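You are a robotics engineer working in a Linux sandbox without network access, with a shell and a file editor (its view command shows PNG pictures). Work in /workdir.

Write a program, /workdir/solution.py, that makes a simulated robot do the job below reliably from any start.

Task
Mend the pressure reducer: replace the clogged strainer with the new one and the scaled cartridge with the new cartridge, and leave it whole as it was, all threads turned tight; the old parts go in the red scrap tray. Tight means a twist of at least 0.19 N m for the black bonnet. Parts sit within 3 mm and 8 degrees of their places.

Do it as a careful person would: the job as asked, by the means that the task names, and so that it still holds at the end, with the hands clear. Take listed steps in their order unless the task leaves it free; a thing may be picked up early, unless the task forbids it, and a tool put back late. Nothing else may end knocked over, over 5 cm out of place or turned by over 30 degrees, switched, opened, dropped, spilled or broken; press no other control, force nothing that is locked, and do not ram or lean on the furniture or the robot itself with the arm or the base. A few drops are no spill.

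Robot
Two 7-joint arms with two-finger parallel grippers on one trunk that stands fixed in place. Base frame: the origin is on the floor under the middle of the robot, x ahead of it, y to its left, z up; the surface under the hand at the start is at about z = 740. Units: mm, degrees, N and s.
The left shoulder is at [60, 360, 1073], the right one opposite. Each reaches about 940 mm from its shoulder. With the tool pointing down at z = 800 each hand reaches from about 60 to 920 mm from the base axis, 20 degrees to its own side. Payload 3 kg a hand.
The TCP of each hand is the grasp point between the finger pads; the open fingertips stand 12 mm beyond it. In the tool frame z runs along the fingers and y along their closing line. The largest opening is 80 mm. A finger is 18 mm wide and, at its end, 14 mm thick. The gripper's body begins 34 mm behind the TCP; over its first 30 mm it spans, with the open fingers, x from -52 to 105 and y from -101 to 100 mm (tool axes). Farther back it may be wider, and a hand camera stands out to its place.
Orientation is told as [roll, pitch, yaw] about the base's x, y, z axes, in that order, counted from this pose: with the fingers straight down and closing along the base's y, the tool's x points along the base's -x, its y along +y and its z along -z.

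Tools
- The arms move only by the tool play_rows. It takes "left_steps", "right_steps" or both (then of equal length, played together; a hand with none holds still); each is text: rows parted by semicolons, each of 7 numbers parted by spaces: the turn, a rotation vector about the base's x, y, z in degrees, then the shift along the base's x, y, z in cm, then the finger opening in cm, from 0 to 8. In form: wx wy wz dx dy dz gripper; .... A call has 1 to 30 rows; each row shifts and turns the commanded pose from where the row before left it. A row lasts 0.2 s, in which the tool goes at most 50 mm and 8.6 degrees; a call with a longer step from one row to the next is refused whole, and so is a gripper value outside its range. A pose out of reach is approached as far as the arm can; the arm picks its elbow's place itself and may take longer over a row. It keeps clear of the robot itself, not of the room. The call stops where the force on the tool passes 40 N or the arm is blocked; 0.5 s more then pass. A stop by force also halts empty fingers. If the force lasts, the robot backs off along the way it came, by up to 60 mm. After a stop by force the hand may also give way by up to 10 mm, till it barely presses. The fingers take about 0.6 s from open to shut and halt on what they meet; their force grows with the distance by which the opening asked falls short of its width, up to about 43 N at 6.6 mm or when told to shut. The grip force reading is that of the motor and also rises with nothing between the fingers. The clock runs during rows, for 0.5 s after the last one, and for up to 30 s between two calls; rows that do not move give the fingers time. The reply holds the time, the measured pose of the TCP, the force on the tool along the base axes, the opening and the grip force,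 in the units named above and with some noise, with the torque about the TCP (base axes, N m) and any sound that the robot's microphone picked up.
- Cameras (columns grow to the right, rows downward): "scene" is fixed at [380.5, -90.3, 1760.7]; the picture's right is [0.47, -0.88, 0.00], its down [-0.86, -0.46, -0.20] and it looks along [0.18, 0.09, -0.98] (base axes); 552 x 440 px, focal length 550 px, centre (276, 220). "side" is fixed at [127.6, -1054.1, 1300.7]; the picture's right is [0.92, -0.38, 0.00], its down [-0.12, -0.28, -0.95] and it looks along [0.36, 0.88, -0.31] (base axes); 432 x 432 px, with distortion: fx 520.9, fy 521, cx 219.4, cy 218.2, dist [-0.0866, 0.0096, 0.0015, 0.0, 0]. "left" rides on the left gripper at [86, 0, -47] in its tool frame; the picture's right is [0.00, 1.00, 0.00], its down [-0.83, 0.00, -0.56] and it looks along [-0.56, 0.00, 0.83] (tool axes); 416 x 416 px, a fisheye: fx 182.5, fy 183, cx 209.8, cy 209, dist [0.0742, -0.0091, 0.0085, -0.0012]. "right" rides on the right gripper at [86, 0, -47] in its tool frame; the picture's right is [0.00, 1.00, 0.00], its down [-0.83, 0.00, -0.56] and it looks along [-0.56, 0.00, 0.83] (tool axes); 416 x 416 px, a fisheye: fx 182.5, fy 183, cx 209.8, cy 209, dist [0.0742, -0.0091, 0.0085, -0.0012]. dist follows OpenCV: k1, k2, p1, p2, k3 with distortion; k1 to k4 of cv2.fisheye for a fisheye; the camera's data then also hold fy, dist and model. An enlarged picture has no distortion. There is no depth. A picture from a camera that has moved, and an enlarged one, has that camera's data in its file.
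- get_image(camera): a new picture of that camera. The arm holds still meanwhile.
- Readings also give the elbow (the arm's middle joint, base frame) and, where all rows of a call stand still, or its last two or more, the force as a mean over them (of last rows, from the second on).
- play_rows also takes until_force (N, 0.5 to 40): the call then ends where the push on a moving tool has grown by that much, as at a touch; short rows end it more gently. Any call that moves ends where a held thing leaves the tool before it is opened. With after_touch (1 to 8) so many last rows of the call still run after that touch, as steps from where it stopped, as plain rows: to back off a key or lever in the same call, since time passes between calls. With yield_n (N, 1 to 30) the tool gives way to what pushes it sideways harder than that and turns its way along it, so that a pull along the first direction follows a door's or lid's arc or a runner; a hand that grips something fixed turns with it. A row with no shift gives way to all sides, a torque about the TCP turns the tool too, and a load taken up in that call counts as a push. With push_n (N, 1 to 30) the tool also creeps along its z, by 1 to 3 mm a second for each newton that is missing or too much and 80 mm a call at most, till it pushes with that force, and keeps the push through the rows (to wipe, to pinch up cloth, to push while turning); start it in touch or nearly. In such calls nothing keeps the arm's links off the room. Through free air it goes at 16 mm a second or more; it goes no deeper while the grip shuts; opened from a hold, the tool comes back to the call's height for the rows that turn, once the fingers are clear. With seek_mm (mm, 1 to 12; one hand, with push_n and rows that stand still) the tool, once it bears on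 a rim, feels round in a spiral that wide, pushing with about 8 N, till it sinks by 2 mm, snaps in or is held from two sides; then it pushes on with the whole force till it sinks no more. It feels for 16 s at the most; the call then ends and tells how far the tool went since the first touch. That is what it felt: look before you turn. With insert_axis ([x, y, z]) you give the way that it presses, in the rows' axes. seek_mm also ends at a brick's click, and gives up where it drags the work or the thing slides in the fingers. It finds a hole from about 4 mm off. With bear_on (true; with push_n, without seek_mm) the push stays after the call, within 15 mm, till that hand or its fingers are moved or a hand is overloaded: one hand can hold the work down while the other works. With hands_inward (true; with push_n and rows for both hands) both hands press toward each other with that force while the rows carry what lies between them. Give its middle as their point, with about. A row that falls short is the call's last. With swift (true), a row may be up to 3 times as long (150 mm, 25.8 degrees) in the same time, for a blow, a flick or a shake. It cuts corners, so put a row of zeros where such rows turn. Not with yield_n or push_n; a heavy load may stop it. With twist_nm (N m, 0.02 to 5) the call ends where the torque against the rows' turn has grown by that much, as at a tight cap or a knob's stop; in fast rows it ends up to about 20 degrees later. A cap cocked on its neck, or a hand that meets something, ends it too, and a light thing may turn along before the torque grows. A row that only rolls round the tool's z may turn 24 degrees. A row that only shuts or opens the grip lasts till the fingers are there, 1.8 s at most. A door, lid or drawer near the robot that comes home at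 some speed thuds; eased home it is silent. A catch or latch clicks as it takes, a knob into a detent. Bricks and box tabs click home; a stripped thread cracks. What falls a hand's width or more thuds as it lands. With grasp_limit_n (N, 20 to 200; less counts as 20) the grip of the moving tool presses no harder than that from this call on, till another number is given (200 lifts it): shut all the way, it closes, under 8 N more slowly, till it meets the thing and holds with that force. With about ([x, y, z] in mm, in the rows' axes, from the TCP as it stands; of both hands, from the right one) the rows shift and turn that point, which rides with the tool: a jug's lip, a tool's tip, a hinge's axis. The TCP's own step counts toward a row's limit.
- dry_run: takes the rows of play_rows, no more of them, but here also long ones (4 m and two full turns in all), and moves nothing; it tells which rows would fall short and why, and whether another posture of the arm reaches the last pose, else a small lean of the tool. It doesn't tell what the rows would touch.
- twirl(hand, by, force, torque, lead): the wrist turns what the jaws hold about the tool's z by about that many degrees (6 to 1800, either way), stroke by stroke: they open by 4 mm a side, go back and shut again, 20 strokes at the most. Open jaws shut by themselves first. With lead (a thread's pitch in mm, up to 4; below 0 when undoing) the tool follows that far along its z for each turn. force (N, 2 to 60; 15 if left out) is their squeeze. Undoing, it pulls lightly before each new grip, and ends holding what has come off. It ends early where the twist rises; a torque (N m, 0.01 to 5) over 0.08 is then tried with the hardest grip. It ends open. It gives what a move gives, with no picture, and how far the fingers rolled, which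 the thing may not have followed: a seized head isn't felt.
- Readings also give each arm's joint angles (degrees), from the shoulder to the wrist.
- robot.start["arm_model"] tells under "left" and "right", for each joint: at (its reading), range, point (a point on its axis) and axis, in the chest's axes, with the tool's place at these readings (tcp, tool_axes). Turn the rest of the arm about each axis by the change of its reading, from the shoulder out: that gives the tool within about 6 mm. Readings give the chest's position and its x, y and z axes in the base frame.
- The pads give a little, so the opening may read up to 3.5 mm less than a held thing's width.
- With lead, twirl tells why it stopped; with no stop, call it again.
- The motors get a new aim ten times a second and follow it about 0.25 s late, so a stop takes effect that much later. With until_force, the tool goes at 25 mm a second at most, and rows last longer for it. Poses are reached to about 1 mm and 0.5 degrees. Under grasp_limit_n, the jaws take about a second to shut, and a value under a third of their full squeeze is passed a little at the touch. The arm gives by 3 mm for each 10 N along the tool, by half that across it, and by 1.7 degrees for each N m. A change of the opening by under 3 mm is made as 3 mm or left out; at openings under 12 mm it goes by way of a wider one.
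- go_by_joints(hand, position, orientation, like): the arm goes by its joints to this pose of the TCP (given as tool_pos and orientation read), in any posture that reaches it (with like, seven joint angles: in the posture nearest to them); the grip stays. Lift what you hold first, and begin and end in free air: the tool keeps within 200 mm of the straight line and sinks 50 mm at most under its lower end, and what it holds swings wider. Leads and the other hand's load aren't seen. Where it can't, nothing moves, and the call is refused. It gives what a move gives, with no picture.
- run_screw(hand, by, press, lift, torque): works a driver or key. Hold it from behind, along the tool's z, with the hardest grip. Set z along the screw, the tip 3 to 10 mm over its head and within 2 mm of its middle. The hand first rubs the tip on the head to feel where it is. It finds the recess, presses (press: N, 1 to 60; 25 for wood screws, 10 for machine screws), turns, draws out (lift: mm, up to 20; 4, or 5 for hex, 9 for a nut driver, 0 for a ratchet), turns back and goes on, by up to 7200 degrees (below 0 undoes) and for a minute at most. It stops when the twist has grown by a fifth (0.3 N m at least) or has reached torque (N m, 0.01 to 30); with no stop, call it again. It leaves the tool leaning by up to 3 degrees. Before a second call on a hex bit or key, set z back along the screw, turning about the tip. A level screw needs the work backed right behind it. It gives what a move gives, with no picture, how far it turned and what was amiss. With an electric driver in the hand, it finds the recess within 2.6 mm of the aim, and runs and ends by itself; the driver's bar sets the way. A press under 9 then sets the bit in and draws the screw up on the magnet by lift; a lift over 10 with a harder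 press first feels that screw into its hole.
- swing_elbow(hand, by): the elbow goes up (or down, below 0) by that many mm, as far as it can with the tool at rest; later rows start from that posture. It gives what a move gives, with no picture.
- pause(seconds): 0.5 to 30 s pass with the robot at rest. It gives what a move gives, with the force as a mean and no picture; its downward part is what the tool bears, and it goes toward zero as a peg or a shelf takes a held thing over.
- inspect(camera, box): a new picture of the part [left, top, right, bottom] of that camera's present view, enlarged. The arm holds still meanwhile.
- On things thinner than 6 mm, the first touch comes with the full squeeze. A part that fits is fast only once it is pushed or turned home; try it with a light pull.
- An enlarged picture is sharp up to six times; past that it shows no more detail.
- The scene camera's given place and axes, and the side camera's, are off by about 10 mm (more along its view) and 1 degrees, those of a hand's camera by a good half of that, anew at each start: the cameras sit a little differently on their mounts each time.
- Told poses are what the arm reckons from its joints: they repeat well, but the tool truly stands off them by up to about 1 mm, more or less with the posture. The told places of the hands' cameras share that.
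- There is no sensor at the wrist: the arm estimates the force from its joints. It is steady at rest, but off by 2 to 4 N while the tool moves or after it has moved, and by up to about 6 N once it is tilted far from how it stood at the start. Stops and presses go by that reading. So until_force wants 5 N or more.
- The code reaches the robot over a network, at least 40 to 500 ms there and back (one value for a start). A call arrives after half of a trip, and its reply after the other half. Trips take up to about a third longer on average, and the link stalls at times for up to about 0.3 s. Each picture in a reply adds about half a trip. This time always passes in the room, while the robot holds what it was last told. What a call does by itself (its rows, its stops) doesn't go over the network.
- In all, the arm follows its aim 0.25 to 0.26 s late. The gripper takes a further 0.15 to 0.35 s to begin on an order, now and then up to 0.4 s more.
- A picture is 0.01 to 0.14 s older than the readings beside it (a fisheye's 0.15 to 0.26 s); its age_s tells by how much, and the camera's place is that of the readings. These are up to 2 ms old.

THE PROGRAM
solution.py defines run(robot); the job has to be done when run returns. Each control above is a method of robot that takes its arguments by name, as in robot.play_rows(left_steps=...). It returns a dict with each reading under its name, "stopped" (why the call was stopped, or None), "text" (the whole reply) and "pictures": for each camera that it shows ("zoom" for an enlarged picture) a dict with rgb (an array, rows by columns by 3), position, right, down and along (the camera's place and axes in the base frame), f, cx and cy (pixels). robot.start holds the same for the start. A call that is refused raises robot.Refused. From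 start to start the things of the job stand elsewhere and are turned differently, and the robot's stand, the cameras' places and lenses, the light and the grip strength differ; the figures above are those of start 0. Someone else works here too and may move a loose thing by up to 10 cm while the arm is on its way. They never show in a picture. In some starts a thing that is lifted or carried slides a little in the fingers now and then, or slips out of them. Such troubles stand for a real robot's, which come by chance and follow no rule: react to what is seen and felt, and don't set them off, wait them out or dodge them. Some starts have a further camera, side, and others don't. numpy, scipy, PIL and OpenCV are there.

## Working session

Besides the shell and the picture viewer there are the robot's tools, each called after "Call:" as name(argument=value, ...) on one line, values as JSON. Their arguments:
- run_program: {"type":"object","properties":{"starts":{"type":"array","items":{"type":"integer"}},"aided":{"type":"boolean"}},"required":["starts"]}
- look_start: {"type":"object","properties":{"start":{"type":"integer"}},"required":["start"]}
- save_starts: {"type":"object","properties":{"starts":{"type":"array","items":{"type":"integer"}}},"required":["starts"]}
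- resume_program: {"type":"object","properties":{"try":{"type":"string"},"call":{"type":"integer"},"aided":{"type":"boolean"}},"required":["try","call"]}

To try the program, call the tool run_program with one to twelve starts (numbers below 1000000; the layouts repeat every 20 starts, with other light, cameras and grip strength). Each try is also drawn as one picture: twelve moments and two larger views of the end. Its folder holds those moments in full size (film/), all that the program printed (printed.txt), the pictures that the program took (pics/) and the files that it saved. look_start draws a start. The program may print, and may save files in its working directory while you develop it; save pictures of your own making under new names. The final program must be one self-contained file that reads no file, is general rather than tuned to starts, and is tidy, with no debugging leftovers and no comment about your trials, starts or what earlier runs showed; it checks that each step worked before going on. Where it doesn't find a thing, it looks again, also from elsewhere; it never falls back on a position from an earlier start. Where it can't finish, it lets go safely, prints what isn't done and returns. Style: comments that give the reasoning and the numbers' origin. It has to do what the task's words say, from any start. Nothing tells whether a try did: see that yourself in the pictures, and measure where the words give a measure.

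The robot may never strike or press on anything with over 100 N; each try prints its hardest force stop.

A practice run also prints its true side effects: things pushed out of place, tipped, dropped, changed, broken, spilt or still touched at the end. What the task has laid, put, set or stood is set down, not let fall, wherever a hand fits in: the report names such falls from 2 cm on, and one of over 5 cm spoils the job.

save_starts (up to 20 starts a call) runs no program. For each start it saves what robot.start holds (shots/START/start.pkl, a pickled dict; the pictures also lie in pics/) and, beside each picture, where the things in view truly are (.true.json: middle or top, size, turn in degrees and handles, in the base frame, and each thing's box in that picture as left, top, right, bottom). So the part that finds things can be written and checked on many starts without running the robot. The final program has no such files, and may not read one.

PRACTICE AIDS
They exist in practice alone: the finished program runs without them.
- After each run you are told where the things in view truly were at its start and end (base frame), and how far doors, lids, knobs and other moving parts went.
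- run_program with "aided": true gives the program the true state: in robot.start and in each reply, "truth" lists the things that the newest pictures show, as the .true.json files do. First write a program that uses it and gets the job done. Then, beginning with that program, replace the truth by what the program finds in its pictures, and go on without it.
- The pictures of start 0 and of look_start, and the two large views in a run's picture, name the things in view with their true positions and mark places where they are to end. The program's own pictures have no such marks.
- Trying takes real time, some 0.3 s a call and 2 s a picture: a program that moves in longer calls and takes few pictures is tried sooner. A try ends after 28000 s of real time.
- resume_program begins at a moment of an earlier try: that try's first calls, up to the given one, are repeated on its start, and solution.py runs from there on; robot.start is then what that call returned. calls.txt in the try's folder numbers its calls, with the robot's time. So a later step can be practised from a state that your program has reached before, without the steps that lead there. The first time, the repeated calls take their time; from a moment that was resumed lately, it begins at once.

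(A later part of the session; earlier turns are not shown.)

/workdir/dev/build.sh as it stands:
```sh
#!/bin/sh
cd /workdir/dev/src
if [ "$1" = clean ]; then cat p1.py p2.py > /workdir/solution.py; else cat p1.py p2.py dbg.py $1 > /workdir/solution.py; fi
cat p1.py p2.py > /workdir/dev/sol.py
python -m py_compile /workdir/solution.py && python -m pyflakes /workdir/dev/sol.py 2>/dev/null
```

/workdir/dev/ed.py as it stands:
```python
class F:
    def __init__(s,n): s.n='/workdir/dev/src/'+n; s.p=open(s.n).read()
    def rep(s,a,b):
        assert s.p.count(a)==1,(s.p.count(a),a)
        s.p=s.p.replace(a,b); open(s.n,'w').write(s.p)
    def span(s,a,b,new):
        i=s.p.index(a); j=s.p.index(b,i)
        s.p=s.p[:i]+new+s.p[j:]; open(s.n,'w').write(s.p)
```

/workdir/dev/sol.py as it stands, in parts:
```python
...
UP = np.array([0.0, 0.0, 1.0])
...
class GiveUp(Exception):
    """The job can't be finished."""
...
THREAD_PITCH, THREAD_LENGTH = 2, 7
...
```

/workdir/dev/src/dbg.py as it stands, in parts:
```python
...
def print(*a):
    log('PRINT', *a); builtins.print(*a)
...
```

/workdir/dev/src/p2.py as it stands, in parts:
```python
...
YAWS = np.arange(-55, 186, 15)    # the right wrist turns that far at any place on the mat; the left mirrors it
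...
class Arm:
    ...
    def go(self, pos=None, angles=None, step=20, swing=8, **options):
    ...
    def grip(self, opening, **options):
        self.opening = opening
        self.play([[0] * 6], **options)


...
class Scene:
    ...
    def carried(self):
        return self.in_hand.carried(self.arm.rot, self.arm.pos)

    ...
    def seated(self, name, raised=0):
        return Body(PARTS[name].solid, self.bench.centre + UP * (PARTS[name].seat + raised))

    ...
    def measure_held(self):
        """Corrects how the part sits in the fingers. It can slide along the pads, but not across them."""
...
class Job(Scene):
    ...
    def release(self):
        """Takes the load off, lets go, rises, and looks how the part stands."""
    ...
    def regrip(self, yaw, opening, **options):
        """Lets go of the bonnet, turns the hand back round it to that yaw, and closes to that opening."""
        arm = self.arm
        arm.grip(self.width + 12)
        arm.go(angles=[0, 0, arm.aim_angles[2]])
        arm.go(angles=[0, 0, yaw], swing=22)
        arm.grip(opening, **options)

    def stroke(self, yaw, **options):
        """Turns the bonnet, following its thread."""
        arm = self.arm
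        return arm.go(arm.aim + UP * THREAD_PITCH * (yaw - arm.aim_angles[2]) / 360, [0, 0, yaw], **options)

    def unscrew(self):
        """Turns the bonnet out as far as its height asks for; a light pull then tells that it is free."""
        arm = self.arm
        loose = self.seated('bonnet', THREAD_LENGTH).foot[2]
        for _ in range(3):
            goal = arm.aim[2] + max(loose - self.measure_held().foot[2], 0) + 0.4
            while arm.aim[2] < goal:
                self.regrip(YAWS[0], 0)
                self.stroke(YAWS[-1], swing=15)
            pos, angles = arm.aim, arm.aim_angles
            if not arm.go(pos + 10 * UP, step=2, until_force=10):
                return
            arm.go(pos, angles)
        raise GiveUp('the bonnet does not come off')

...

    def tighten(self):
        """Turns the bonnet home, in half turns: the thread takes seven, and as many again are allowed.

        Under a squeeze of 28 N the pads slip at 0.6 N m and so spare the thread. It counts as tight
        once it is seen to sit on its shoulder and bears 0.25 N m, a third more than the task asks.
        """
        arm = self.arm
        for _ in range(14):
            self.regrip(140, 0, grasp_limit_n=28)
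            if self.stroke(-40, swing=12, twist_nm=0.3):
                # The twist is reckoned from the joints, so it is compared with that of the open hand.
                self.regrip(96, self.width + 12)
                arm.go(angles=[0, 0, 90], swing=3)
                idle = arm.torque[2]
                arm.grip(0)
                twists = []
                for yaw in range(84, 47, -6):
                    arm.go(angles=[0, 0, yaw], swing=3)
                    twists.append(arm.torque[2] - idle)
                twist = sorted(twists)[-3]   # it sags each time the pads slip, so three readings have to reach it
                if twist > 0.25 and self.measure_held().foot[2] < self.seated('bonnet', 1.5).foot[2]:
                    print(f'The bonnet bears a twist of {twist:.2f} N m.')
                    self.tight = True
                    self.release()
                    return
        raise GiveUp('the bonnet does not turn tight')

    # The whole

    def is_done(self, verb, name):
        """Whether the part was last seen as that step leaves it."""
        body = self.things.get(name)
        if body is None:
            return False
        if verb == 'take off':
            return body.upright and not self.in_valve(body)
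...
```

View /workdir/dev/ab.png

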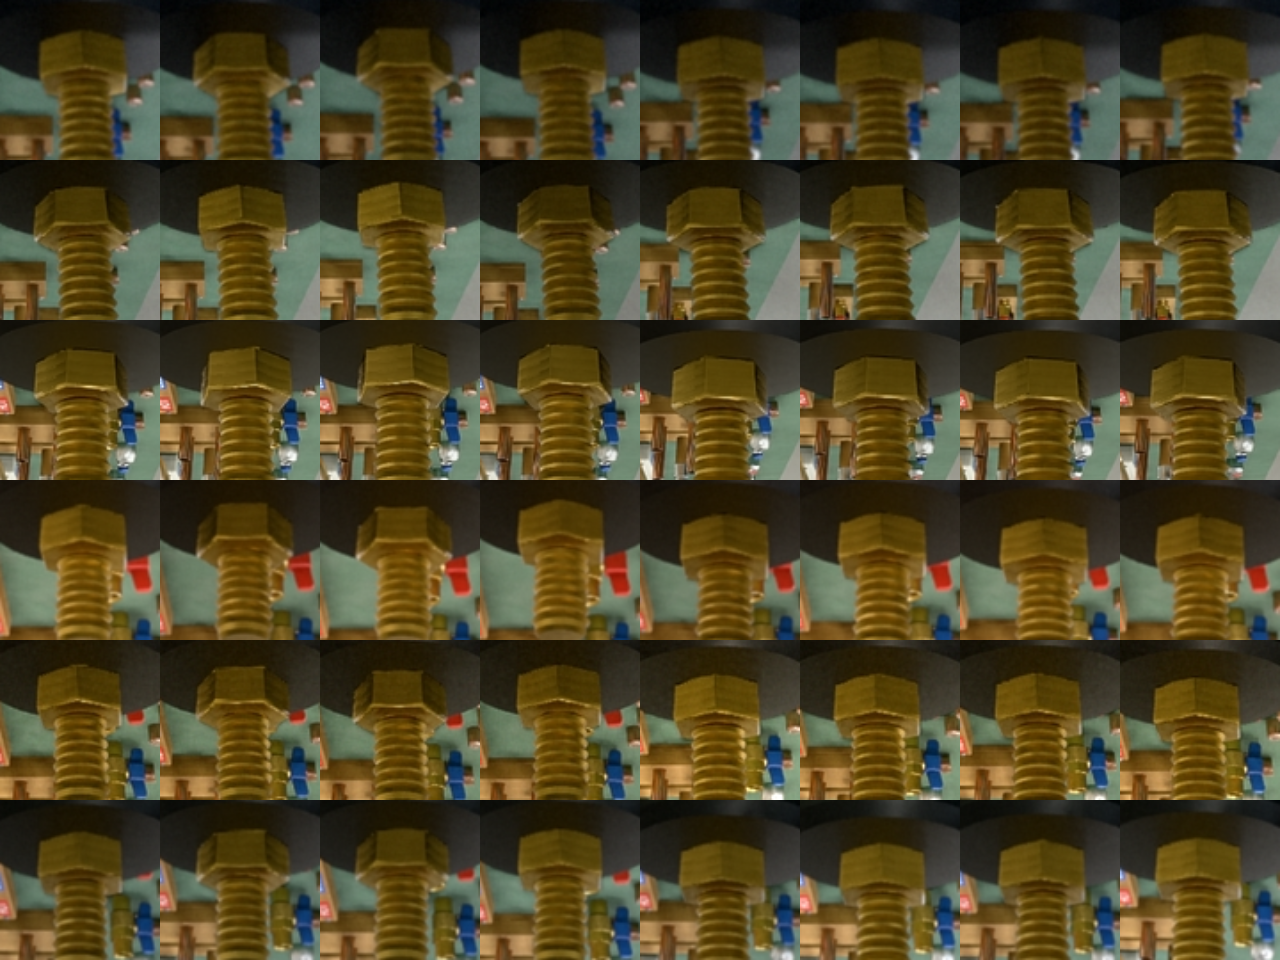

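```bash
cd /workdir/dev && cp src/p2.py p2_v7.py && python - <<'E'
from ed import F
f=F('p2.py')
f.span('''    def stroke(self, yaw, **options):''','''    def unscrew(self):''','')
f.rep('''                self.stroke(YAWS[-1], swing=15)
''','''                arm.go(arm.aim + UP * THREAD_PITCH * np.ptp(YAWS) / 360, [0, 0, YAWS[-1]], swing=15)
''')
f.span('''    def tighten(self):''','''    # The whole''','''    def feel_twist(self):
        """The twist that the bonnet bears. It is reckoned from the joints, so it counts from that of the
        open hand; and it sags each time the pads slip, so three readings in seven have to reach it."""
        arm, twists = self.arm, []
        self.regrip(96, self.width + 12)
        arm.go(angles=[0, 0, 90], swing=3)
        idle = arm.torque[2]
        arm.grip(0)
        for yaw in range(84, 47, -6):
            arm.go(angles=[0, 0, yaw], swing=3)
            twists.append(arm.torque[2] - idle)
        return sorted(twists)[-3]

    def tighten(self):
        """Turns the bonnet home, in half turns: the thread takes seven, and as many again are allowed.

        Under a squeeze of 28 N the pads slip at 0.6 N m and so spare the thread. The twist reading
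        strays by 0.3 N m, so it only counts once the bonnet is seen to sit on its shoulder and to sink no
        more: a half turn lowers a loose one by 1 mm, and the camera tells that to 0.2 mm. It then has
        to bear 0.25 N m, a third more than the task asks.
        """
        arm, home, before = self.arm, self.seated('bonnet').foot[2], math.inf
        hold = arm.aim[2] - self.carried().foot[2]
        for _ in range(14):
            self.regrip(140, 0, grasp_limit_n=28)
            foot = self.measure_held().foot[2]
            if foot < home + 1.5 and before - foot < 0.35 and (twist := self.feel_twist()) > 0.25:
                print(f'The bonnet sinks no more and bears a twist of {twist:.2f} N m.')
                self.tight = True
                self.release()
                return
            before = foot
            arm.go([*arm.aim[:2], max(foot - THREAD_PITCH / 2, home) + hold], [0, 0, -40], swing=12)
        raise GiveUp('the bonnet does not turn tight')

''')
E
grep -n "stroke\|amount asked\|twist_nm" src/p2.py; grep -n "def play" -A12 src/p2.py
```

```text
270:                if 'push_n' in options or 'was asked' in reply['stopped'] or 'amount asked' in reply['stopped']:
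263:    def play(self, rows, **options):
264-        """Gives whether the rows ended at a touch or twist that was asked for."""
265-        for first in range(0, len(rows), 30):
266-            reply = self.robot.play_rows(**self.steps(rows[first:first + 30]), **options)
267-            self.read(reply)
268-            if reply['stopped'] or 'push_n' in options:
269-                self.reckon(1)
270-                if 'push_n' in options or 'was asked' in reply['stopped'] or 'amount asked' in reply['stopped']:
271-                    return True
272-                raise Trouble(reply['stopped'].split(';')[0])
273-        return False
274-
275-    def go(self, pos=None, angles=None, step=20, swing=8, **options):
```

```bash
cd /workdir/runs && cat 0[2-4]*/log.txt | grep -o "stopped in row[^']*" | sed 's/row [0-9]*/row N/; s/[0-9.]\+ N/X N/' | cut -c1-112 | sort | uniq -c | sort -rn | head -20
```

```text
    172 stopped in row N (right hand): the force on the tool changed by as much as was asked; the commanded pose now 
     84 stopped in row N (right hand): the force on the tool changed by as much as was asked; the commanded pose now l
     30 stopped in row N (right hand): the torque grew by the amount asked; the commanded pose is now the measured on
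     21 stopped in row N (right hand): the torque grew by the amount asked; the commanded pose is now the measured one
     17 stopped in row N (right hand): the held thing left the tool; the commanded pose is now the measured one
     17 stopped in row N (right hand): the held thing left the tool
      5 stopped in row N (right hand): it sank and bears again, or is held from two sides; the commanded pose is now t
      2 stopped in row N (right hand): the force on the tool passed its limit at X N (the readings are from after the st
      2 stopped in row N (right hand): the force on the tool passed its limit at X N (the readings are from after the
      1 stopped in row N (left hand): the force on the tool changed by as much as was asked; the commanded pose now li
```

```bash
cd /workdir/dev && python - <<'E'
from ed import F
f=F('p2.py')
f.rep(""" or 'was asked' in reply['stopped'] or 'amount asked' in reply['stopped']:""",""" or 'was asked' in reply['stopped']:""")
f.rep("Gives whether the rows ended at a touch or twist that was asked for.","Gives whether the rows ended at a touch that was asked for.")
E
./build.sh clean; awk 'length>120' ../solution.py | wc -l; cp ../solution.py clean_042.py; diff clean_036.py ../solution.py | head -90
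```

```text
0
895c895
<         """Gives whether the rows ended at a touch or twist that was asked for."""
---
>         """Gives whether the rows ended at a touch that was asked for."""
901c901
<                 if 'push_n' in options or 'was asked' in reply['stopped'] or 'amount asked' in reply['stopped']:
---
>                 if 'push_n' in options or 'was asked' in reply['stopped']:
1524,1528d1523
<     def stroke(self, yaw, **options):
<         """Turns the bonnet, following its thread."""
<         arm = self.arm
<         return arm.go(arm.aim + UP * THREAD_PITCH * (yaw - arm.aim_angles[2]) / 360, [0, 0, yaw], **options)
< 
1537c1532
<                 self.stroke(YAWS[-1], swing=15)
---
>                 arm.go(arm.aim + UP * THREAD_PITCH * np.ptp(YAWS) / 360, [0, 0, YAWS[-1]], swing=15)
1548a1544,1556
>     def feel_twist(self):
>         """The twist that the bonnet bears. It is reckoned from the joints, so it counts from that of the
>         open hand; and it sags each time the pads slip, so three readings in seven have to reach it."""
>         arm, twists = self.arm, []
>         self.regrip(96, self.width + 12)
>         arm.go(angles=[0, 0, 90], swing=3)
>         idle = arm.torque[2]
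>         arm.grip(0)
>         for yaw in range(84, 47, -6):
>             arm.go(angles=[0, 0, yaw], swing=3)
>             twists.append(arm.torque[2] - idle)
>         return sorted(twists)[-3]
> 
1552,1553c1560,1563
<         Under a squeeze of 28 N the pads slip at 0.6 N m and so spare the thread. It counts as tight
<         once it is seen to sit on its shoulder and bears 0.25 N m, a third more than the task asks.
---
>         Under a squeeze of 28 N the pads slip at 0.6 N m and so spare the thread. The twist reading
>         strays by 0.3 N m, so it only counts once the bonnet is seen to sit on its shoulder and to sink no
>         more: a half turn lowers a loose one by 1 mm, and the camera tells that to 0.2 mm. It then has
>         to bear 0.25 N m, a third more than the task asks.
1555c1565,1566
<         arm = self.arm
---
>         arm, home, before = self.arm, self.seated('bonnet').foot[2], math.inf
>         hold = arm.aim[2] - self.carried().foot[2]
1558,1573c1569,1576
<             if self.stroke(-40, swing=12, twist_nm=0.3):
<                 # The twist is reckoned from the joints, so it is compared with that of the open hand.
<                 self.regrip(96, self.width + 12)
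<                 arm.go(angles=[0, 0, 90], swing=3)
<                 idle = arm.torque[2]
<                 arm.grip(0)
<                 twists = []
<                 for yaw in range(84, 47, -6):
<                     arm.go(angles=[0, 0, yaw], swing=3)
<                     twists.append(arm.torque[2] - idle)
<                 twist = sorted(twists)[-3]   # it sags each time the pads slip, so three readings have to reach it
<                 if twist > 0.25 and self.measure_held().foot[2] < self.seated('bonnet', 1.5).foot[2]:
<                     print(f'The bonnet bears a twist of {twist:.2f} N m.')
<                     self.tight = True
<                     self.release()
<                     return
---
>             foot = self.measure_held().foot[2]
>             if foot < home + 1.5 and before - foot < 0.35 and (twist := self.feel_twist()) > 0.25:
>                 print(f'The bonnet sinks no more and bears a twist of {twist:.2f} N m.')
>                 self.tight = True
>                 self.release()
>                 return
>             before = foot
>             arm.go([*arm.aim[:2], max(foot - THREAD_PITCH / 2, home) + hold], [0, 0, -40], swing=12)
```

Call:
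run_program(starts=[1251,2360,2361,2362,2363,2364,2365,2366,2367,2368,2369], aided=false)

```text
start 1251: the program ran to its end; ended at 746 s after 441 calls; force stops 0; side effects: none; picture: runs/042_start1251/film.png
truly, at the start (base frame, mm): new strainer middle [693.0, 26.0, 759.0], turned -14.0 degrees; new cartridge middle [679.0, -174.0, 769.0], turned 154.0 degrees; black bonnet middle [535.0, -85.0, 857.0], turned -90.0 degrees; scrap top [481.0, 118.0, 744.0], turned -98.0 degrees; long cut tube middle [592.0, 210.0, 754.0], turned 0.0 degrees; long cut tube middle [640.0, 210.0, 754.0], turned 0.0 degrees; red-handled ball valve middle [504.0, 299.0, 765.0], turned -84.0 degrees; long cut tube middle [688.0, 210.0, 754.0], turned 0.0 degrees; bright copper tee middle [447.0, 236.0, 749.0], turned 175.0 degrees; red scrap tray middle [481.0, 118.0, 754.0], turned -98.0 degrees; bright end cap middle [452.0, 345.0, 747.0], turned 90.0 degrees; bright copper elbow middle [518.0, 406.0, 749.0], turned 155.0 degrees; bright end cap middle [444.0, 400.0, 747.0], turned 90.0 degrees; bright end cap middle [450.0, 455.0, 747.0], turned 90.0 degrees; riser leaflet middle [899.0, 400.0, 873.0], turned -90.0 degrees; blue-handled ball valve middle [484.0, 512.0, 765.0], turned -98.0 degrees
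truly, at the end (base frame, mm): new strainer middle [535.0, -85.0, 803.0], turned -14.0 degrees; new cartridge middle [535.0, -85.0, 818.0], turned 154.0 degrees; black bonnet middle [535.0, -85.0, 857.0], turned 93.0 degrees; clogged strainer middle [506.0, 115.0, 763.0], turned -90.0 degrees; scaled cartridge middle [458.0, 124.0, 773.0], turned -90.0 degrees; scrap top [481.0, 118.0, 744.0], turned -98.0 degrees; red scrap tray middle [481.0, 118.0, 754.0], turned -98.0 degrees; long cut tube middle [592.0, 210.0, 754.0], turned 0.0 degrees; bright copper tee middle [447.0, 236.0, 749.0], turned 175.0 degrees; long cut tube middle [640.0, 210.0, 754.0], turned 0.0 degrees; red-handled ball valve middle [504.0, 299.0, 765.0], turned -84.0 degrees; long cut tube middle [688.0, 210.0, 754.0], turned 0.0 degrees; bright end cap middle [452.0, 345.0, 747.0], turned 90.0 degrees; blue-handled ball valve middle [484.0, 512.0, 765.0], turned -98.0 degrees; bright end cap middle [450.0, 455.0, 747.0], turned 90.0 degrees; bright copper elbow middle [518.0, 406.0, 749.0], turned 155.0 degrees
The bonnet sinks no more and bears a twist of 0.56 N m.
Done.

start 2360: the program ran to its end; ended at 958 s after 579 calls; force stops 0; side effects: none; picture: runs/042_start2360/film.png
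truly, at the start (base frame, mm): new strainer middle [639.0, -149.0, 759.0], turned -178.0 degrees; new cartridge middle [613.0, 1.0, 769.0], turned 73.0 degrees; black bonnet middle [535.0, -35.0, 857.0], turned -90.0 degrees; scrap top [481.0, 180.0, 744.0], turned -75.0 degrees; long cut tube middle [592.0, 260.0, 754.0], turned 0.0 degrees; red-handled ball valve middle [504.0, 349.0, 765.0], turned -84.0 degrees; long cut tube middle [640.0, 260.0, 754.0], turned 0.0 degrees; red scrap tray middle [481.0, 180.0, 754.0], turned -75.0 degrees; bright copper tee middle [447.0, 286.0, 749.0], turned 175.0 degrees; long cut tube middle [688.0, 260.0, 754.0], turned 0.0 degrees; bright end cap middle [452.0, 395.0, 747.0], turned 90.0 degrees; bright copper elbow middle [517.0, 456.0, 749.0], turned 155.0 degrees; bright end cap middle [444.0, 450.0, 747.0], turned 90.0 degrees; bright end cap middle [450.0, 505.0, 747.0], turned 90.0 degrees
truly, at the end (base frame, mm): new strainer middle [536.0, -34.0, 803.0], turned -130.0 degrees; new cartridge middle [536.0, -35.0, 818.0], turned 73.0 degrees; black bonnet middle [535.0, -35.0, 857.0], turned -124.0 degrees; clogged strainer middle [506.0, 186.0, 763.0], turned -90.0 degrees; scaled cartridge middle [456.0, 176.0, 773.0], turned -90.0 degrees; scrap top [481.0, 180.0, 744.0], turned -75.0 degrees; red scrap tray middle [481.0, 180.0, 754.0], turned -75.0 degrees; long cut tube middle [592.0, 260.0, 754.0], turned 0.0 degrees; bright copper tee middle [447.0, 286.0, 749.0], turned 175.0 degrees; red-handled ball valve middle [504.0, 349.0, 765.0], turned -84.0 degrees; long cut tube middle [640.0, 260.0, 754.0], turned 0.0 degrees; long cut tube middle [688.0, 260.0, 754.0], turned 0.0 degrees; bright end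 cap middle [452.0, 395.0, 747.0], turned 90.0 degrees; bright copper elbow middle [517.0, 456.0, 749.0], turned 155.0 degrees; bright end cap middle [444.0, 450.0, 747.0], turned 90.0 degrees; blue-handled ball valve middle [484.0, 562.0, 765.0], turned -98.0 degrees
Trouble: stopped in row 11 (right hand): the held thing left the tool
Trouble: stopped in row 14 (right hand): the held thing left the tool
The bonnet sinks no more and bears a twist of 0.51 N m.
Done.

start 2361: the program ran to its end; ended at 905 s after 451 calls; force stops 0; side effects: none; picture: runs/042_start2361/film.png
truly, at the start (base frame, mm): new strainer middle [481.0, -183.0, 759.0], turned 10.0 degrees; new cartridge middle [585.0, -136.0, 769.0], turned -48.0 degrees; black bonnet middle [485.0, -35.0, 857.0], turned -90.0 degrees; scrap top [421.0, 159.0, 744.0], turned -109.0 degrees; long cut tube middle [590.0, 260.0, 754.0], turned 0.0 degrees; long cut tube middle [638.0, 260.0, 754.0], turned 0.0 degrees; long cut tube middle [542.0, 260.0, 754.0], turned 0.0 degrees; red-handled ball valve middle [454.0, 349.0, 765.0], turned -84.0 degrees; red scrap tray middle [421.0, 159.0, 754.0], turned -109.0 degrees; pressure reducer leaflet middle [821.0, -10.0, 873.0], turned -83.0 degrees; bright copper tee middle [397.0, 286.0, 749.0], turned 175.0 degrees; blue soldering case middle [695.0, -520.0, 759.0], turned -90.0 degrees
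truly, at the end (base frame, mm): new strainer middle [485.0, -35.0, 803.0], turned 9.0 degrees; new cartridge middle [485.0, -34.0, 818.0], turned -48.0 degrees; black bonnet middle [485.0, -35.0, 857.0], turned 93.0 degrees; clogged strainer middle [446.0, 151.0, 763.0], turned -90.0 degrees; scaled cartridge middle [398.0, 168.0, 773.0], turned -90.0 degrees; scrap top [421.0, 159.0, 744.0], turned -109.0 degrees; red scrap tray middle [421.0, 159.0, 754.0], turned -109.0 degrees; long cut tube middle [542.0, 260.0, 754.0], turned 0.0 degrees; bright copper tee middle [397.0, 286.0, 749.0], turned 175.0 degrees; long cut tube middle [590.0, 260.0, 754.0], turned 0.0 degrees; red-handled ball valve middle [454.0, 349.0, 765.0], turned -84.0 degrees; long cut tube middle [638.0, 260.0, 754.0], turned 0.0 degrees; bright end cap middle [402.0, 395.0, 747.0], turned 90.0 degrees; blue-handled ball valve middle [434.0, 562.0, 765.0], turned -98.0 degrees; bright end cap middle [400.0, 505.0, 747.0], turned 90.0 degrees; bright end cap middle [394.0, 450.0, 747.0], turned 90.0 degrees
The bonnet sinks no more and bears a twist of 0.52 N m.
Done.

start 2362: the program ran to its end; ended at 752 s after 465 calls; force stops 0; side effects: none; picture: runs/042_start2362/film.png
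truly, at the start (base frame, mm): new strainer middle [450.0, -10.0, 759.0], turned 8.0 degrees; new cartridge middle [617.0, -148.0, 769.0], turned 52.0 degrees; black bonnet middle [535.0, -35.0, 857.0], turned -90.0 degrees; scrap top [465.0, 152.0, 744.0], turned -99.0 degrees; long cut tube middle [640.0, 260.0, 754.0], turned 0.0 degrees; long cut tube middle [592.0, 260.0, 754.0], turned 0.0 degrees; long cut tube middle [688.0, 260.0, 754.0], turned 0.0 degrees; red-handled ball valve middle [504.0, 349.0, 765.0], turned -84.0 degrees; red scrap tray middle [465.0, 152.0, 754.0], turned -99.0 degrees; bright copper tee middle [447.0, 286.0, 749.0], turned 175.0 degrees; pressure reducer leaflet middle [828.0, -24.0, 873.0], turned -96.0 degrees; bright end cap middle [452.0, 395.0, 747.0], turned 90.0 degrees
truly, at the end (base frame, mm): new strainer middle [535.0, -35.0, 803.0], turned 8.0 degrees; new cartridge middle [535.0, -35.0, 818.0], turned 53.0 degrees; black bonnet middle [535.0, -35.0, 857.0], turned 94.0 degrees; clogged strainer middle [489.0, 149.0, 763.0], turned -90.0 degrees; scaled cartridge middle [441.0, 157.0, 773.0], turned -90.0 degrees; scrap top [465.0, 152.0, 744.0], turned -99.0 degrees; red scrap tray middle [465.0, 152.0, 754.0], turned -99.0 degrees; bright copper tee middle [447.0, 286.0, 749.0], turned 175.0 degrees; long cut tube middle [592.0, 260.0, 754.0], turned 0.0 degrees; red-handled ball valve middle [504.0, 349.0, 765.0], turned -84.0 degrees; long cut tube middle [640.0, 260.0, 754.0], turned 0.0 degrees; long cut tube middle [688.0, 260.0, 754.0], turned 0.0 degrees; bright end cap middle [452.0, 395.0, 747.0], turned 90.0 degrees; blue-handled ball valve middle [484.0, 562.0, 765.0], turned -98.0 degrees; bright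 end cap middle [444.0, 450.0, 747.0], turned 90.0 degrees; bright end cap middle [450.0, 505.0, 747.0], turned 90.0 degrees
The bonnet sinks no more and bears a twist of 0.26 N m.
Done.

start 2363: the program ran to its end; ended at 746 s after 442 calls; force stops 0; side effects: none; picture: runs/042_start2363/film.png
truly, at the start (base frame, mm): new strainer middle [568.0, -181.0, 759.0], turned 88.0 degrees; new cartridge middle [695.0, -132.0, 769.0], turned 8.0 degrees; black bonnet middle [535.0, -35.0, 857.0], turned -90.0 degrees; scrap top [487.0, 174.0, 744.0], turned -54.0 degrees; red scrap tray middle [487.0, 174.0, 754.0], turned -54.0 degrees; long cut tube middle [592.0, 260.0, 754.0], turned 0.0 degrees; long cut tube middle [640.0, 260.0, 754.0], turned 0.0 degrees; bright copper tee middle [447.0, 286.0, 749.0], turned 175.0 degrees; red-handled ball valve middle [504.0, 349.0, 765.0], turned -84.0 degrees; long cut tube middle [688.0, 260.0, 754.0], turned 0.0 degrees
truly, at the end (base frame, mm): new strainer middle [535.0, -34.0, 803.0], turned 88.0 degrees; new cartridge middle [535.0, -34.0, 818.0], turned 8.0 degrees; black bonnet middle [535.0, -35.0, 857.0], turned 94.0 degrees; clogged strainer middle [468.0, 158.0, 763.0], turned -179.0 degrees; scaled cartridge middle [504.0, 189.0, 773.0], turned -90.0 degrees; scrap top [487.0, 174.0, 744.0], turned -54.0 degrees; red scrap tray middle [487.0, 174.0, 754.0], turned -54.0 degrees; bright copper tee middle [447.0, 286.0, 749.0], turned 175.0 degrees; long cut tube middle [592.0, 260.0, 754.0], turned 0.0 degrees; red-handled ball valve middle [504.0, 349.0, 765.0], turned -84.0 degrees; long cut tube middle [640.0, 260.0, 754.0], turned 0.0 degrees; long cut tube middle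 [688.0, 260.0, 754.0], turned 0.0 degrees; bright end cap middle [452.0, 395.0, 747.0], turned 90.0 degrees; blue-handled ball valve middle [484.0, 562.0, 765.0], turned -98.0 degrees; bright end cap middle [444.0, 450.0, 747.0], turned 90.0 degrees; bright end cap middle [450.0, 505.0, 747.0], turned 90.0 degrees
The bonnet sinks no more and bears a twist of 0.38 N m.
Done.

start 2364: the program ran to its end; ended at 776 s after 443 calls; force stops 0; side effects: none; picture: runs/042_start2364/film.png
truly, at the start (base frame, mm): new strainer middle [457.0, -13.0, 759.0], turned -73.0 degrees; new cartridge middle [439.0, -93.0, 769.0], turned 178.0 degrees; black bonnet middle [535.0, 15.0, 857.0], turned -90.0 degrees; scrap top [667.0, 31.0, 744.0], turned 124.0 degrees; long cut tube middle [592.0, 310.0, 754.0], turned 0.0 degrees; long cut tube middle [640.0, 310.0, 754.0], turned 0.0 degrees; red-handled ball valve middle [504.0, 399.0, 765.0], turned -84.0 degrees; long cut tube middle [688.0, 310.0, 754.0], turned 0.0 degrees
truly, at the end (base frame, mm): new strainer middle [534.0, 15.0, 803.0], turned -73.0 degrees; new cartridge middle [535.0, 16.0, 818.0], turned 178.0 degrees; black bonnet middle [535.0, 15.0, 857.0], turned 93.0 degrees; clogged strainer middle [647.0, 17.0, 763.0], turned -90.0 degrees; scaled cartridge middle [688.0, 44.0, 773.0], turned -91.0 degrees; scrap top [668.0, 31.0, 744.0], turned 124.0 degrees; red scrap tray middle [668.0, 31.0, 754.0], turned 124.0 degrees; pressure reducer leaflet middle [866.0, 19.0, 873.0], turned -90.0 degrees; bright end cap middle [444.0, 500.0, 747.0], turned 90.0 degrees; bright end cap middle [452.0, 445.0, 747.0], turned 90.0 degrees; red-handled ball valve middle [504.0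, 399.0, 765.0], turned -84.0 degrees; long cut tube middle [640.0, 310.0, 754.0], turned 0.0 degrees; bright end cap middle [450.0, 555.0, 747.0], turned 90.0 degrees; long cut tube middle [688.0, 310.0, 754.0], turned 0.0 degrees; long cut tube middle [592.0, 310.0, 754.0], turned 0.0 degrees; blue-handled ball valve middle [484.0, 612.0, 765.0], turned -98.0 degrees
The bonnet sinks no more and bears a twist of 0.52 N m.
Done.

start 2365: the program ran to its end; ended at 722 s after 448 calls; force stops 0; side effects: none; picture: runs/042_start2365/film.png
truly, at the start (base frame, mm): new strainer middle [583.0, -110.0, 759.0], turned 55.0 degrees; new cartridge middle [654.0, -17.0, 769.0], turned 164.0 degrees; black bonnet middle [485.0, -35.0, 857.0], turned -90.0 degrees; scrap top [554.0, 120.0, 744.0], turned -108.0 degrees; red scrap tray middle [554.0, 120.0, 754.0], turned -108.0 degrees; long cut tube middle [590.0, 260.0, 754.0], turned 0.0 degrees; long cut tube middle [542.0, 260.0, 754.0], turned 0.0 degrees; long cut tube middle [638.0, 260.0, 754.0], turned 0.0 degrees
truly, at the end (base frame, mm): new strainer middle [485.0, -35.0, 803.0], turned 56.0 degrees; new cartridge middle [485.0, -34.0, 818.0], turned 164.0 degrees; black bonnet middle [485.0, -35.0, 857.0], turned 33.0 degrees; clogged strainer middle [532.0, 126.0, 763.0], turned -165.0 degrees; scaled cartridge middle [577.0, 113.0, 773.0], turned -88.0 degrees; scrap top [554.0, 120.0, 744.0], turned -108.0 degrees; red scrap tray middle [554.0, 120.0, 754.0], turned -108.0 degrees; long cut tube middle [542.0, 260.0, 754.0], turned 0.0 degrees; long cut tube middle [590.0, 260.0, 754.0], turned 0.0 degrees; long cut tube middle [638.0, 260.0, 754.0], turned 0.0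 degrees; bright copper tee middle [397.0, 286.0, 749.0], turned 175.0 degrees; red-handled ball valve middle [454.0, 349.0, 765.0], turned -84.0 degrees; blue-handled ball valve middle [434.0, 562.0, 765.0], turned -98.0 degrees; bright end cap middle [400.0, 505.0, 747.0], turned 90.0 degrees; bright end cap middle [394.0, 450.0, 747.0], turned 90.0 degrees; pressure reducer leaflet middle [850.0, -23.0, 873.0], turned -101.0 degrees
The bonnet sinks no more and bears a twist of 0.46 N m.
Done.

start 2366: the program ran to its end; ended at 682 s after 318 calls; force stops 0; side effects: pv cartridge old on the floor; pv cartridge old was dropped, not set down; picture: runs/042_start2366/film.png
truly, at the start (base frame, mm): new strainer middle [457.0, -44.0, 759.0], turned 60.0 degrees; new cartridge middle [646.0, -158.0, 769.0], turned -4.0 degrees; black bonnet middle [585.0, 15.0, 857.0], turned -90.0 degrees; scrap top [534.0, 195.0, 744.0], turned -101.0 degrees; red-handled ball valve middle [554.0, 399.0, 765.0], turned -84.0 degrees; long cut tube middle [642.0, 310.0, 754.0], turned 0.0 degrees; long cut tube middle [690.0, 310.0, 754.0], turned 0.0 degrees; bright copper tee middle [497.0, 336.0, 749.0], turned 175.0 degrees; bright end cap middle [502.0, 445.0, 747.0], turned 90.0 degrees; bright copper elbow middle [568.0, 506.0, 749.0], turned 155.0 degrees; long cut tube middle [738.0, 310.0, 754.0], turned 0.0 degrees; bright end cap middle [494.0, 500.0, 747.0], turned 90.0 degrees; red scrap tray middle [534.0, 195.0, 754.0], turned -101.0 degrees; bright end cap middle [500.0, 555.0, 747.0], turned 90.0 degrees; blue-handled ball valve middle [534.0, 612.0, 765.0], turned -98.0 degrees; medium cut tube middle [608.0, 672.0, 778.0],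 turned 90.0 degrees
truly, at the end (base frame, mm): new strainer middle [457.0, -44.0, 759.0], turned 60.0 degrees; new cartridge middle [646.0, -158.0, 769.0], turned -4.0 degrees; yellow slip ring middle [505.0, -113.0, 744.0], turned -74.0 degrees; red valve spring middle [713.0, -129.0, 760.0], turned 105.0 degrees; brass spring plate middle [569.0, -145.0, 751.0], turned -106.0 degrees; black bonnet middle [681.0, -49.0, 791.0], turned -117.0 degrees; clogged strainer middle [585.0, 15.0, 803.0], turned -90.0 degrees; scrap top [534.0, 195.0, 744.0], turned -101.0 degrees; pressure reducer leaflet middle [863.0, -13.0, 873.0], turned -89.0 degrees; bright end cap middle [494.0, 500.0, 747.0], turned 90.0 degrees; bright end cap middle [502.0, 445.0, 747.0], turned 90.0 degrees; bright end cap middle [500.0, 555.0, 747.0], turned 90.0 degrees; red-handled ball valve middle [554.0, 399.0, 765.0], turned -84.0 degrees; red scrap tray middle [534.0, 195.0, 754.0], turned -101.0 degrees; blue-handled ball valve middle [534.0, 612.0, 765.0], turned -98.0 degrees; bright copper elbow middle [568.0, 506.0, 749.0], turned 155.0 degrees
Trouble: stopped in row 7 (right hand): the held thing left the tool
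Stopped: the old cartridge is nowhere to be seen. Not done: scrap the old cartridge, scrap the old strainer, fit the new strainer, fit the new cartridge, fit the slip ring, fit the spring, fit the spring plate, fit the bonnet, tighten the bonnet

start 2367: the program ran to its end; ended at 777 s after 443 calls; force stops 0; side effects: none; picture: runs/042_start2367/film.png
truly, at the start (base frame, mm): new strainer middle [438.0, -47.0, 759.0], turned -24.0 degrees; new cartridge middle [447.0, -186.0, 769.0], turned 124.0 degrees; black bonnet middle [535.0, -135.0, 857.0], turned -90.0 degrees; scrap top [691.0, -122.0, 744.0], turned -10.0 degrees; long cut tube middle [592.0, 160.0, 754.0], turned 0.0 degrees; red-handled ball valve middle [504.0, 249.0, 765.0], turned -84.0 degrees; bright copper tee middle [447.0, 186.0, 749.0], turned 175.0 degrees; long cut tube middle [640.0, 160.0, 754.0], turned 0.0 degrees; red scrap tray middle [691.0, -122.0, 754.0], turned -10.0 degrees
truly, at the end (base frame, mm): new strainer middle [535.0, -134.0, 803.0], turned -24.0 degrees; new cartridge middle [536.0, -134.0, 818.0], turned 124.0 degrees; black bonnet middle [535.0, -135.0, 857.0], turned 93.0 degrees; clogged strainer middle [686.0, -146.0, 763.0], turned -60.0 degrees; scaled cartridge middle [696.0, -98.0, 773.0], turned -90.0 degrees; scrap top [691.0, -122.0, 744.0], turned -10.0 degrees; red scrap tray middle [691.0, -122.0, 754.0], turned -10.0 degrees; pressure reducer leaflet middle [911.0, -125.0, 873.0], turned -79.0 degrees; blue-handled ball valve middle [484.0, 462.0, 765.0], turned -98.0 degrees; medium cut tube middle [558.0, 522.0, 778.0], turned 90.0 degrees; bright copper tee middle [457.0, 534.0, 749.0], turned -172.0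 degrees; bright end cap middle [450.0, 405.0, 747.0], turned 90.0 degrees; long cut tube middle [688.0, 160.0, 754.0], turned 0.0 degrees; long cut tube middle [640.0, 160.0, 754.0], turned 0.0 degrees; bright end cap middle [444.0, 350.0, 747.0], turned 90.0 degrees; long cut tube middle [592.0, 160.0, 754.0], turned 0.0 degrees
The bonnet sinks no more and bears a twist of 0.49 N m.
Done.

start 2368: the program ran to its end; ended at 868 s after 443 calls; force stops 0; side effects: none; picture: runs/042_start2368/film.png
truly, at the start (base frame, mm): new strainer middle [425.0, -87.0, 759.0], turned -178.0 degrees; new cartridge middle [549.0, -234.0, 769.0], turned 153.0 degrees; black bonnet middle [535.0, -85.0, 857.0], turned -90.0 degrees; scrap top [491.0, 93.0, 744.0], turned -86.0 degrees; long cut tube middle [592.0, 210.0, 754.0], turned 0.0 degrees; long cut tube middle [640.0, 210.0, 754.0], turned 0.0 degrees; red-handled ball valve middle [504.0, 299.0, 765.0], turned -84.0 degrees; long cut tube middle [688.0, 210.0, 754.0], turned 0.0 degrees; red scrap tray middle [491.0, 93.0, 754.0], turned -86.0 degrees; bright copper tee middle [447.0, 236.0, 749.0], turned 175.0 degrees; bright end cap middle [452.0, 345.0, 747.0], turned 90.0 degrees; bright copper elbow middle [517.0, 406.0, 749.0], turned 155.0 degrees; bright end cap middle [444.0, 400.0, 747.0], turned 90.0 degrees
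truly, at the end (base frame, mm): new strainer middle [535.0, -85.0, 803.0], turned -178.0 degrees; new cartridge middle [535.0, -84.0, 818.0], turned 153.0 degrees; black bonnet middle [535.0, -85.0, 857.0], turned -72.0 degrees; clogged strainer middle [517.0, 94.0, 763.0], turned -90.0 degrees; scaled cartridge middle [470.0, 92.0, 773.0], turned -90.0 degrees; scrap top [491.0, 93.0, 744.0], turned -86.0 degrees; red scrap tray middle [491.0, 93.0, 754.0], turned -86.0 degrees; long cut tube middle [592.0, 210.0, 754.0], turned 0.0 degrees; bright copper tee middle [447.0, 236.0, 749.0], turned 175.0 degrees; long cut tube middle [640.0, 210.0, 754.0], turned 0.0 degrees; red-handled ball valve middle [504.0, 299.0, 765.0], turned -84.0 degrees; long cut tube middle [688.0, 210.0, 754.0], turned 0.0 degrees; bright end cap middle [452.0, 345.0, 747.0], turned 90.0 degrees; blue-handled ball valve middle [484.0, 512.0, 765.0], turned -98.0 degrees; pressure reducer leaflet middle [809.0, -82.0, 873.0], turned -107.0 degrees; bright end cap middle [450.0, 455.0, 747.0], turned 90.0 degrees
The bonnet sinks no more and bears a twist of 0.36 N m.
Done.

start 2369: the program ran to its end; ended at 1249 s after 739 calls; force stops 0; side effects: none; picture: runs/042_start2369/film.png
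truly, at the start (base frame, mm): new strainer middle [586.0, 120.0, 759.0], turned -27.0 degrees; new cartridge middle [369.0, -102.0, 769.0], turned 83.0 degrees; black bonnet middle [485.0, 65.0, 857.0], turned -90.0 degrees; scrap top [482.0, 239.0, 744.0], turned -97.0 degrees; pressure reducer leaflet middle [759.0, 46.0, 873.0], turned -95.0 degrees; bright copper tee middle [397.0, 386.0, 749.0], turned 175.0 degrees; red-handled ball valve middle [454.0, 449.0, 765.0], turned -84.0 degrees; red scrap tray middle [482.0, 239.0, 754.0], turned -97.0 degrees; long cut tube middle [542.0, 360.0, 754.0], turned 0.0 degrees; long cut tube middle [590.0, 360.0, 754.0], turned 0.0 degrees; bright end cap middle [402.0, 495.0, 747.0], turned 90.0 degrees
truly, at the end (base frame, mm): new strainer middle [586.0, 120.0, 759.0], turned -27.0 degrees; new cartridge middle [369.0, -102.0, 769.0], turned 83.0 degrees; yellow slip ring middle [485.0, 65.0, 833.0], turned -90.0 degrees; red valve spring middle [485.0, 65.0, 852.0], turned -90.0 degrees; brass spring plate middle [402.0, -6.0, 751.0], turned -31.0 degrees; black bonnet middle [582.0, -30.0, 791.0], turned -145.0 degrees; clogged strainer middle [485.0, 65.0, 803.0], turned -90.0 degrees; scaled cartridge middle [485.0, 65.0, 818.0], turned -90.0 degrees; scrap top [482.0, 239.0, 744.0], turned -97.0 degrees; red-handled ball valve middle [454.0, 449.0, 765.0], turned -84.0 degrees; red scrap tray middle [482.0, 239.0, 754.0], turned -97.0 degrees; bright end cap middle [402.0, 495.0, 747.0], turned 90.0 degrees; bright end cap middle [394.0, 550.0, 747.0], turned 90.0 degrees; bright copper tee middle [397.0, 386.0, 749.0], turned 175.0 degrees; bright copper elbow middle [467.0, 556.0, 749.0], turned 155.0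 degrees; bright end cap middle [400.0, 605.0, 747.0], turned 90.0 degrees
Trouble: stopped in row 9 (right hand): the held thing left the tool
Trouble: it is not where it was
Stopped: it keeps going wrong. Not done: take off the spring plate, take off the spring, take off the slip ring, scrap the old cartridge, scrap the old strainer, fit the new strainer, fit the new cartridge, fit the slip ring, fit the spring, fit the spring plate, fit the bonnet, tighten the bonnet
```

```bash
cd /workdir && cat > dev/mont.py <<'E'
import cv2, numpy as np, glob, sys
d,a,b=sys.argv[1],int(sys.argv[2]),int(sys.argv[3]); every=int(sys.argv[4]) if len(sys.argv)>4 else 1
fs=[f for f in sorted(glob.glob(f'/workdir/runs/{d}/pics/*.png'),key=lambda f:int(f.split('/')[-1].split('_')[0])) if '/000_' not in f]
calls=[l.split() for l in open(f'/workdir/runs/{d}/calls.txt') if l[0].isdigit()]
pc=[c for c in calls if c[3] in('get_image','inspect')]
sel=[(c,f) for c,f in zip(pc,fs) if a<=int(c[0])<=b][::every][:18]
ims=[]
for c,n in sel:
    im=cv2.resize(cv2.imread(n),(280,280)); cv2.putText(im,c[0]+' '+n.split('/')[-1],(5,15),0,0.5,(0,255,255),1); ims.append(im)
while len(ims)%6: ims.append(ims[0]*0)
cv2.imwrite('/workdir/dev/m.png',np.vstack([np.hstack(ims[k:k+6]) for k in range(0,len(ims),6)]))
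E
grep pause runs/042_start2369/calls.txt runs/042_start2366/calls.txt; n=$(grep pause runs/042_start2369/calls.txt | head -1 | cut -d' ' -f1); python dev/mont.py 042_start2369 $((n-8)) 400; cp dev/m.png dev/m1.png;  n=$(grep pause runs/042_start2366/calls.txt | head -1 | cut -d' ' -f1); python dev/mont.py 042_start2366 $((n-8)) $((n+12)); cp dev/m.png dev/m2.png
```

```text
runs/042_start2369/calls.txt:143 255.9 s pause
runs/042_start2369/calls.txt:429 740.2 s pause
runs/042_start2366/calls.txt:209 377.0 s pause
```

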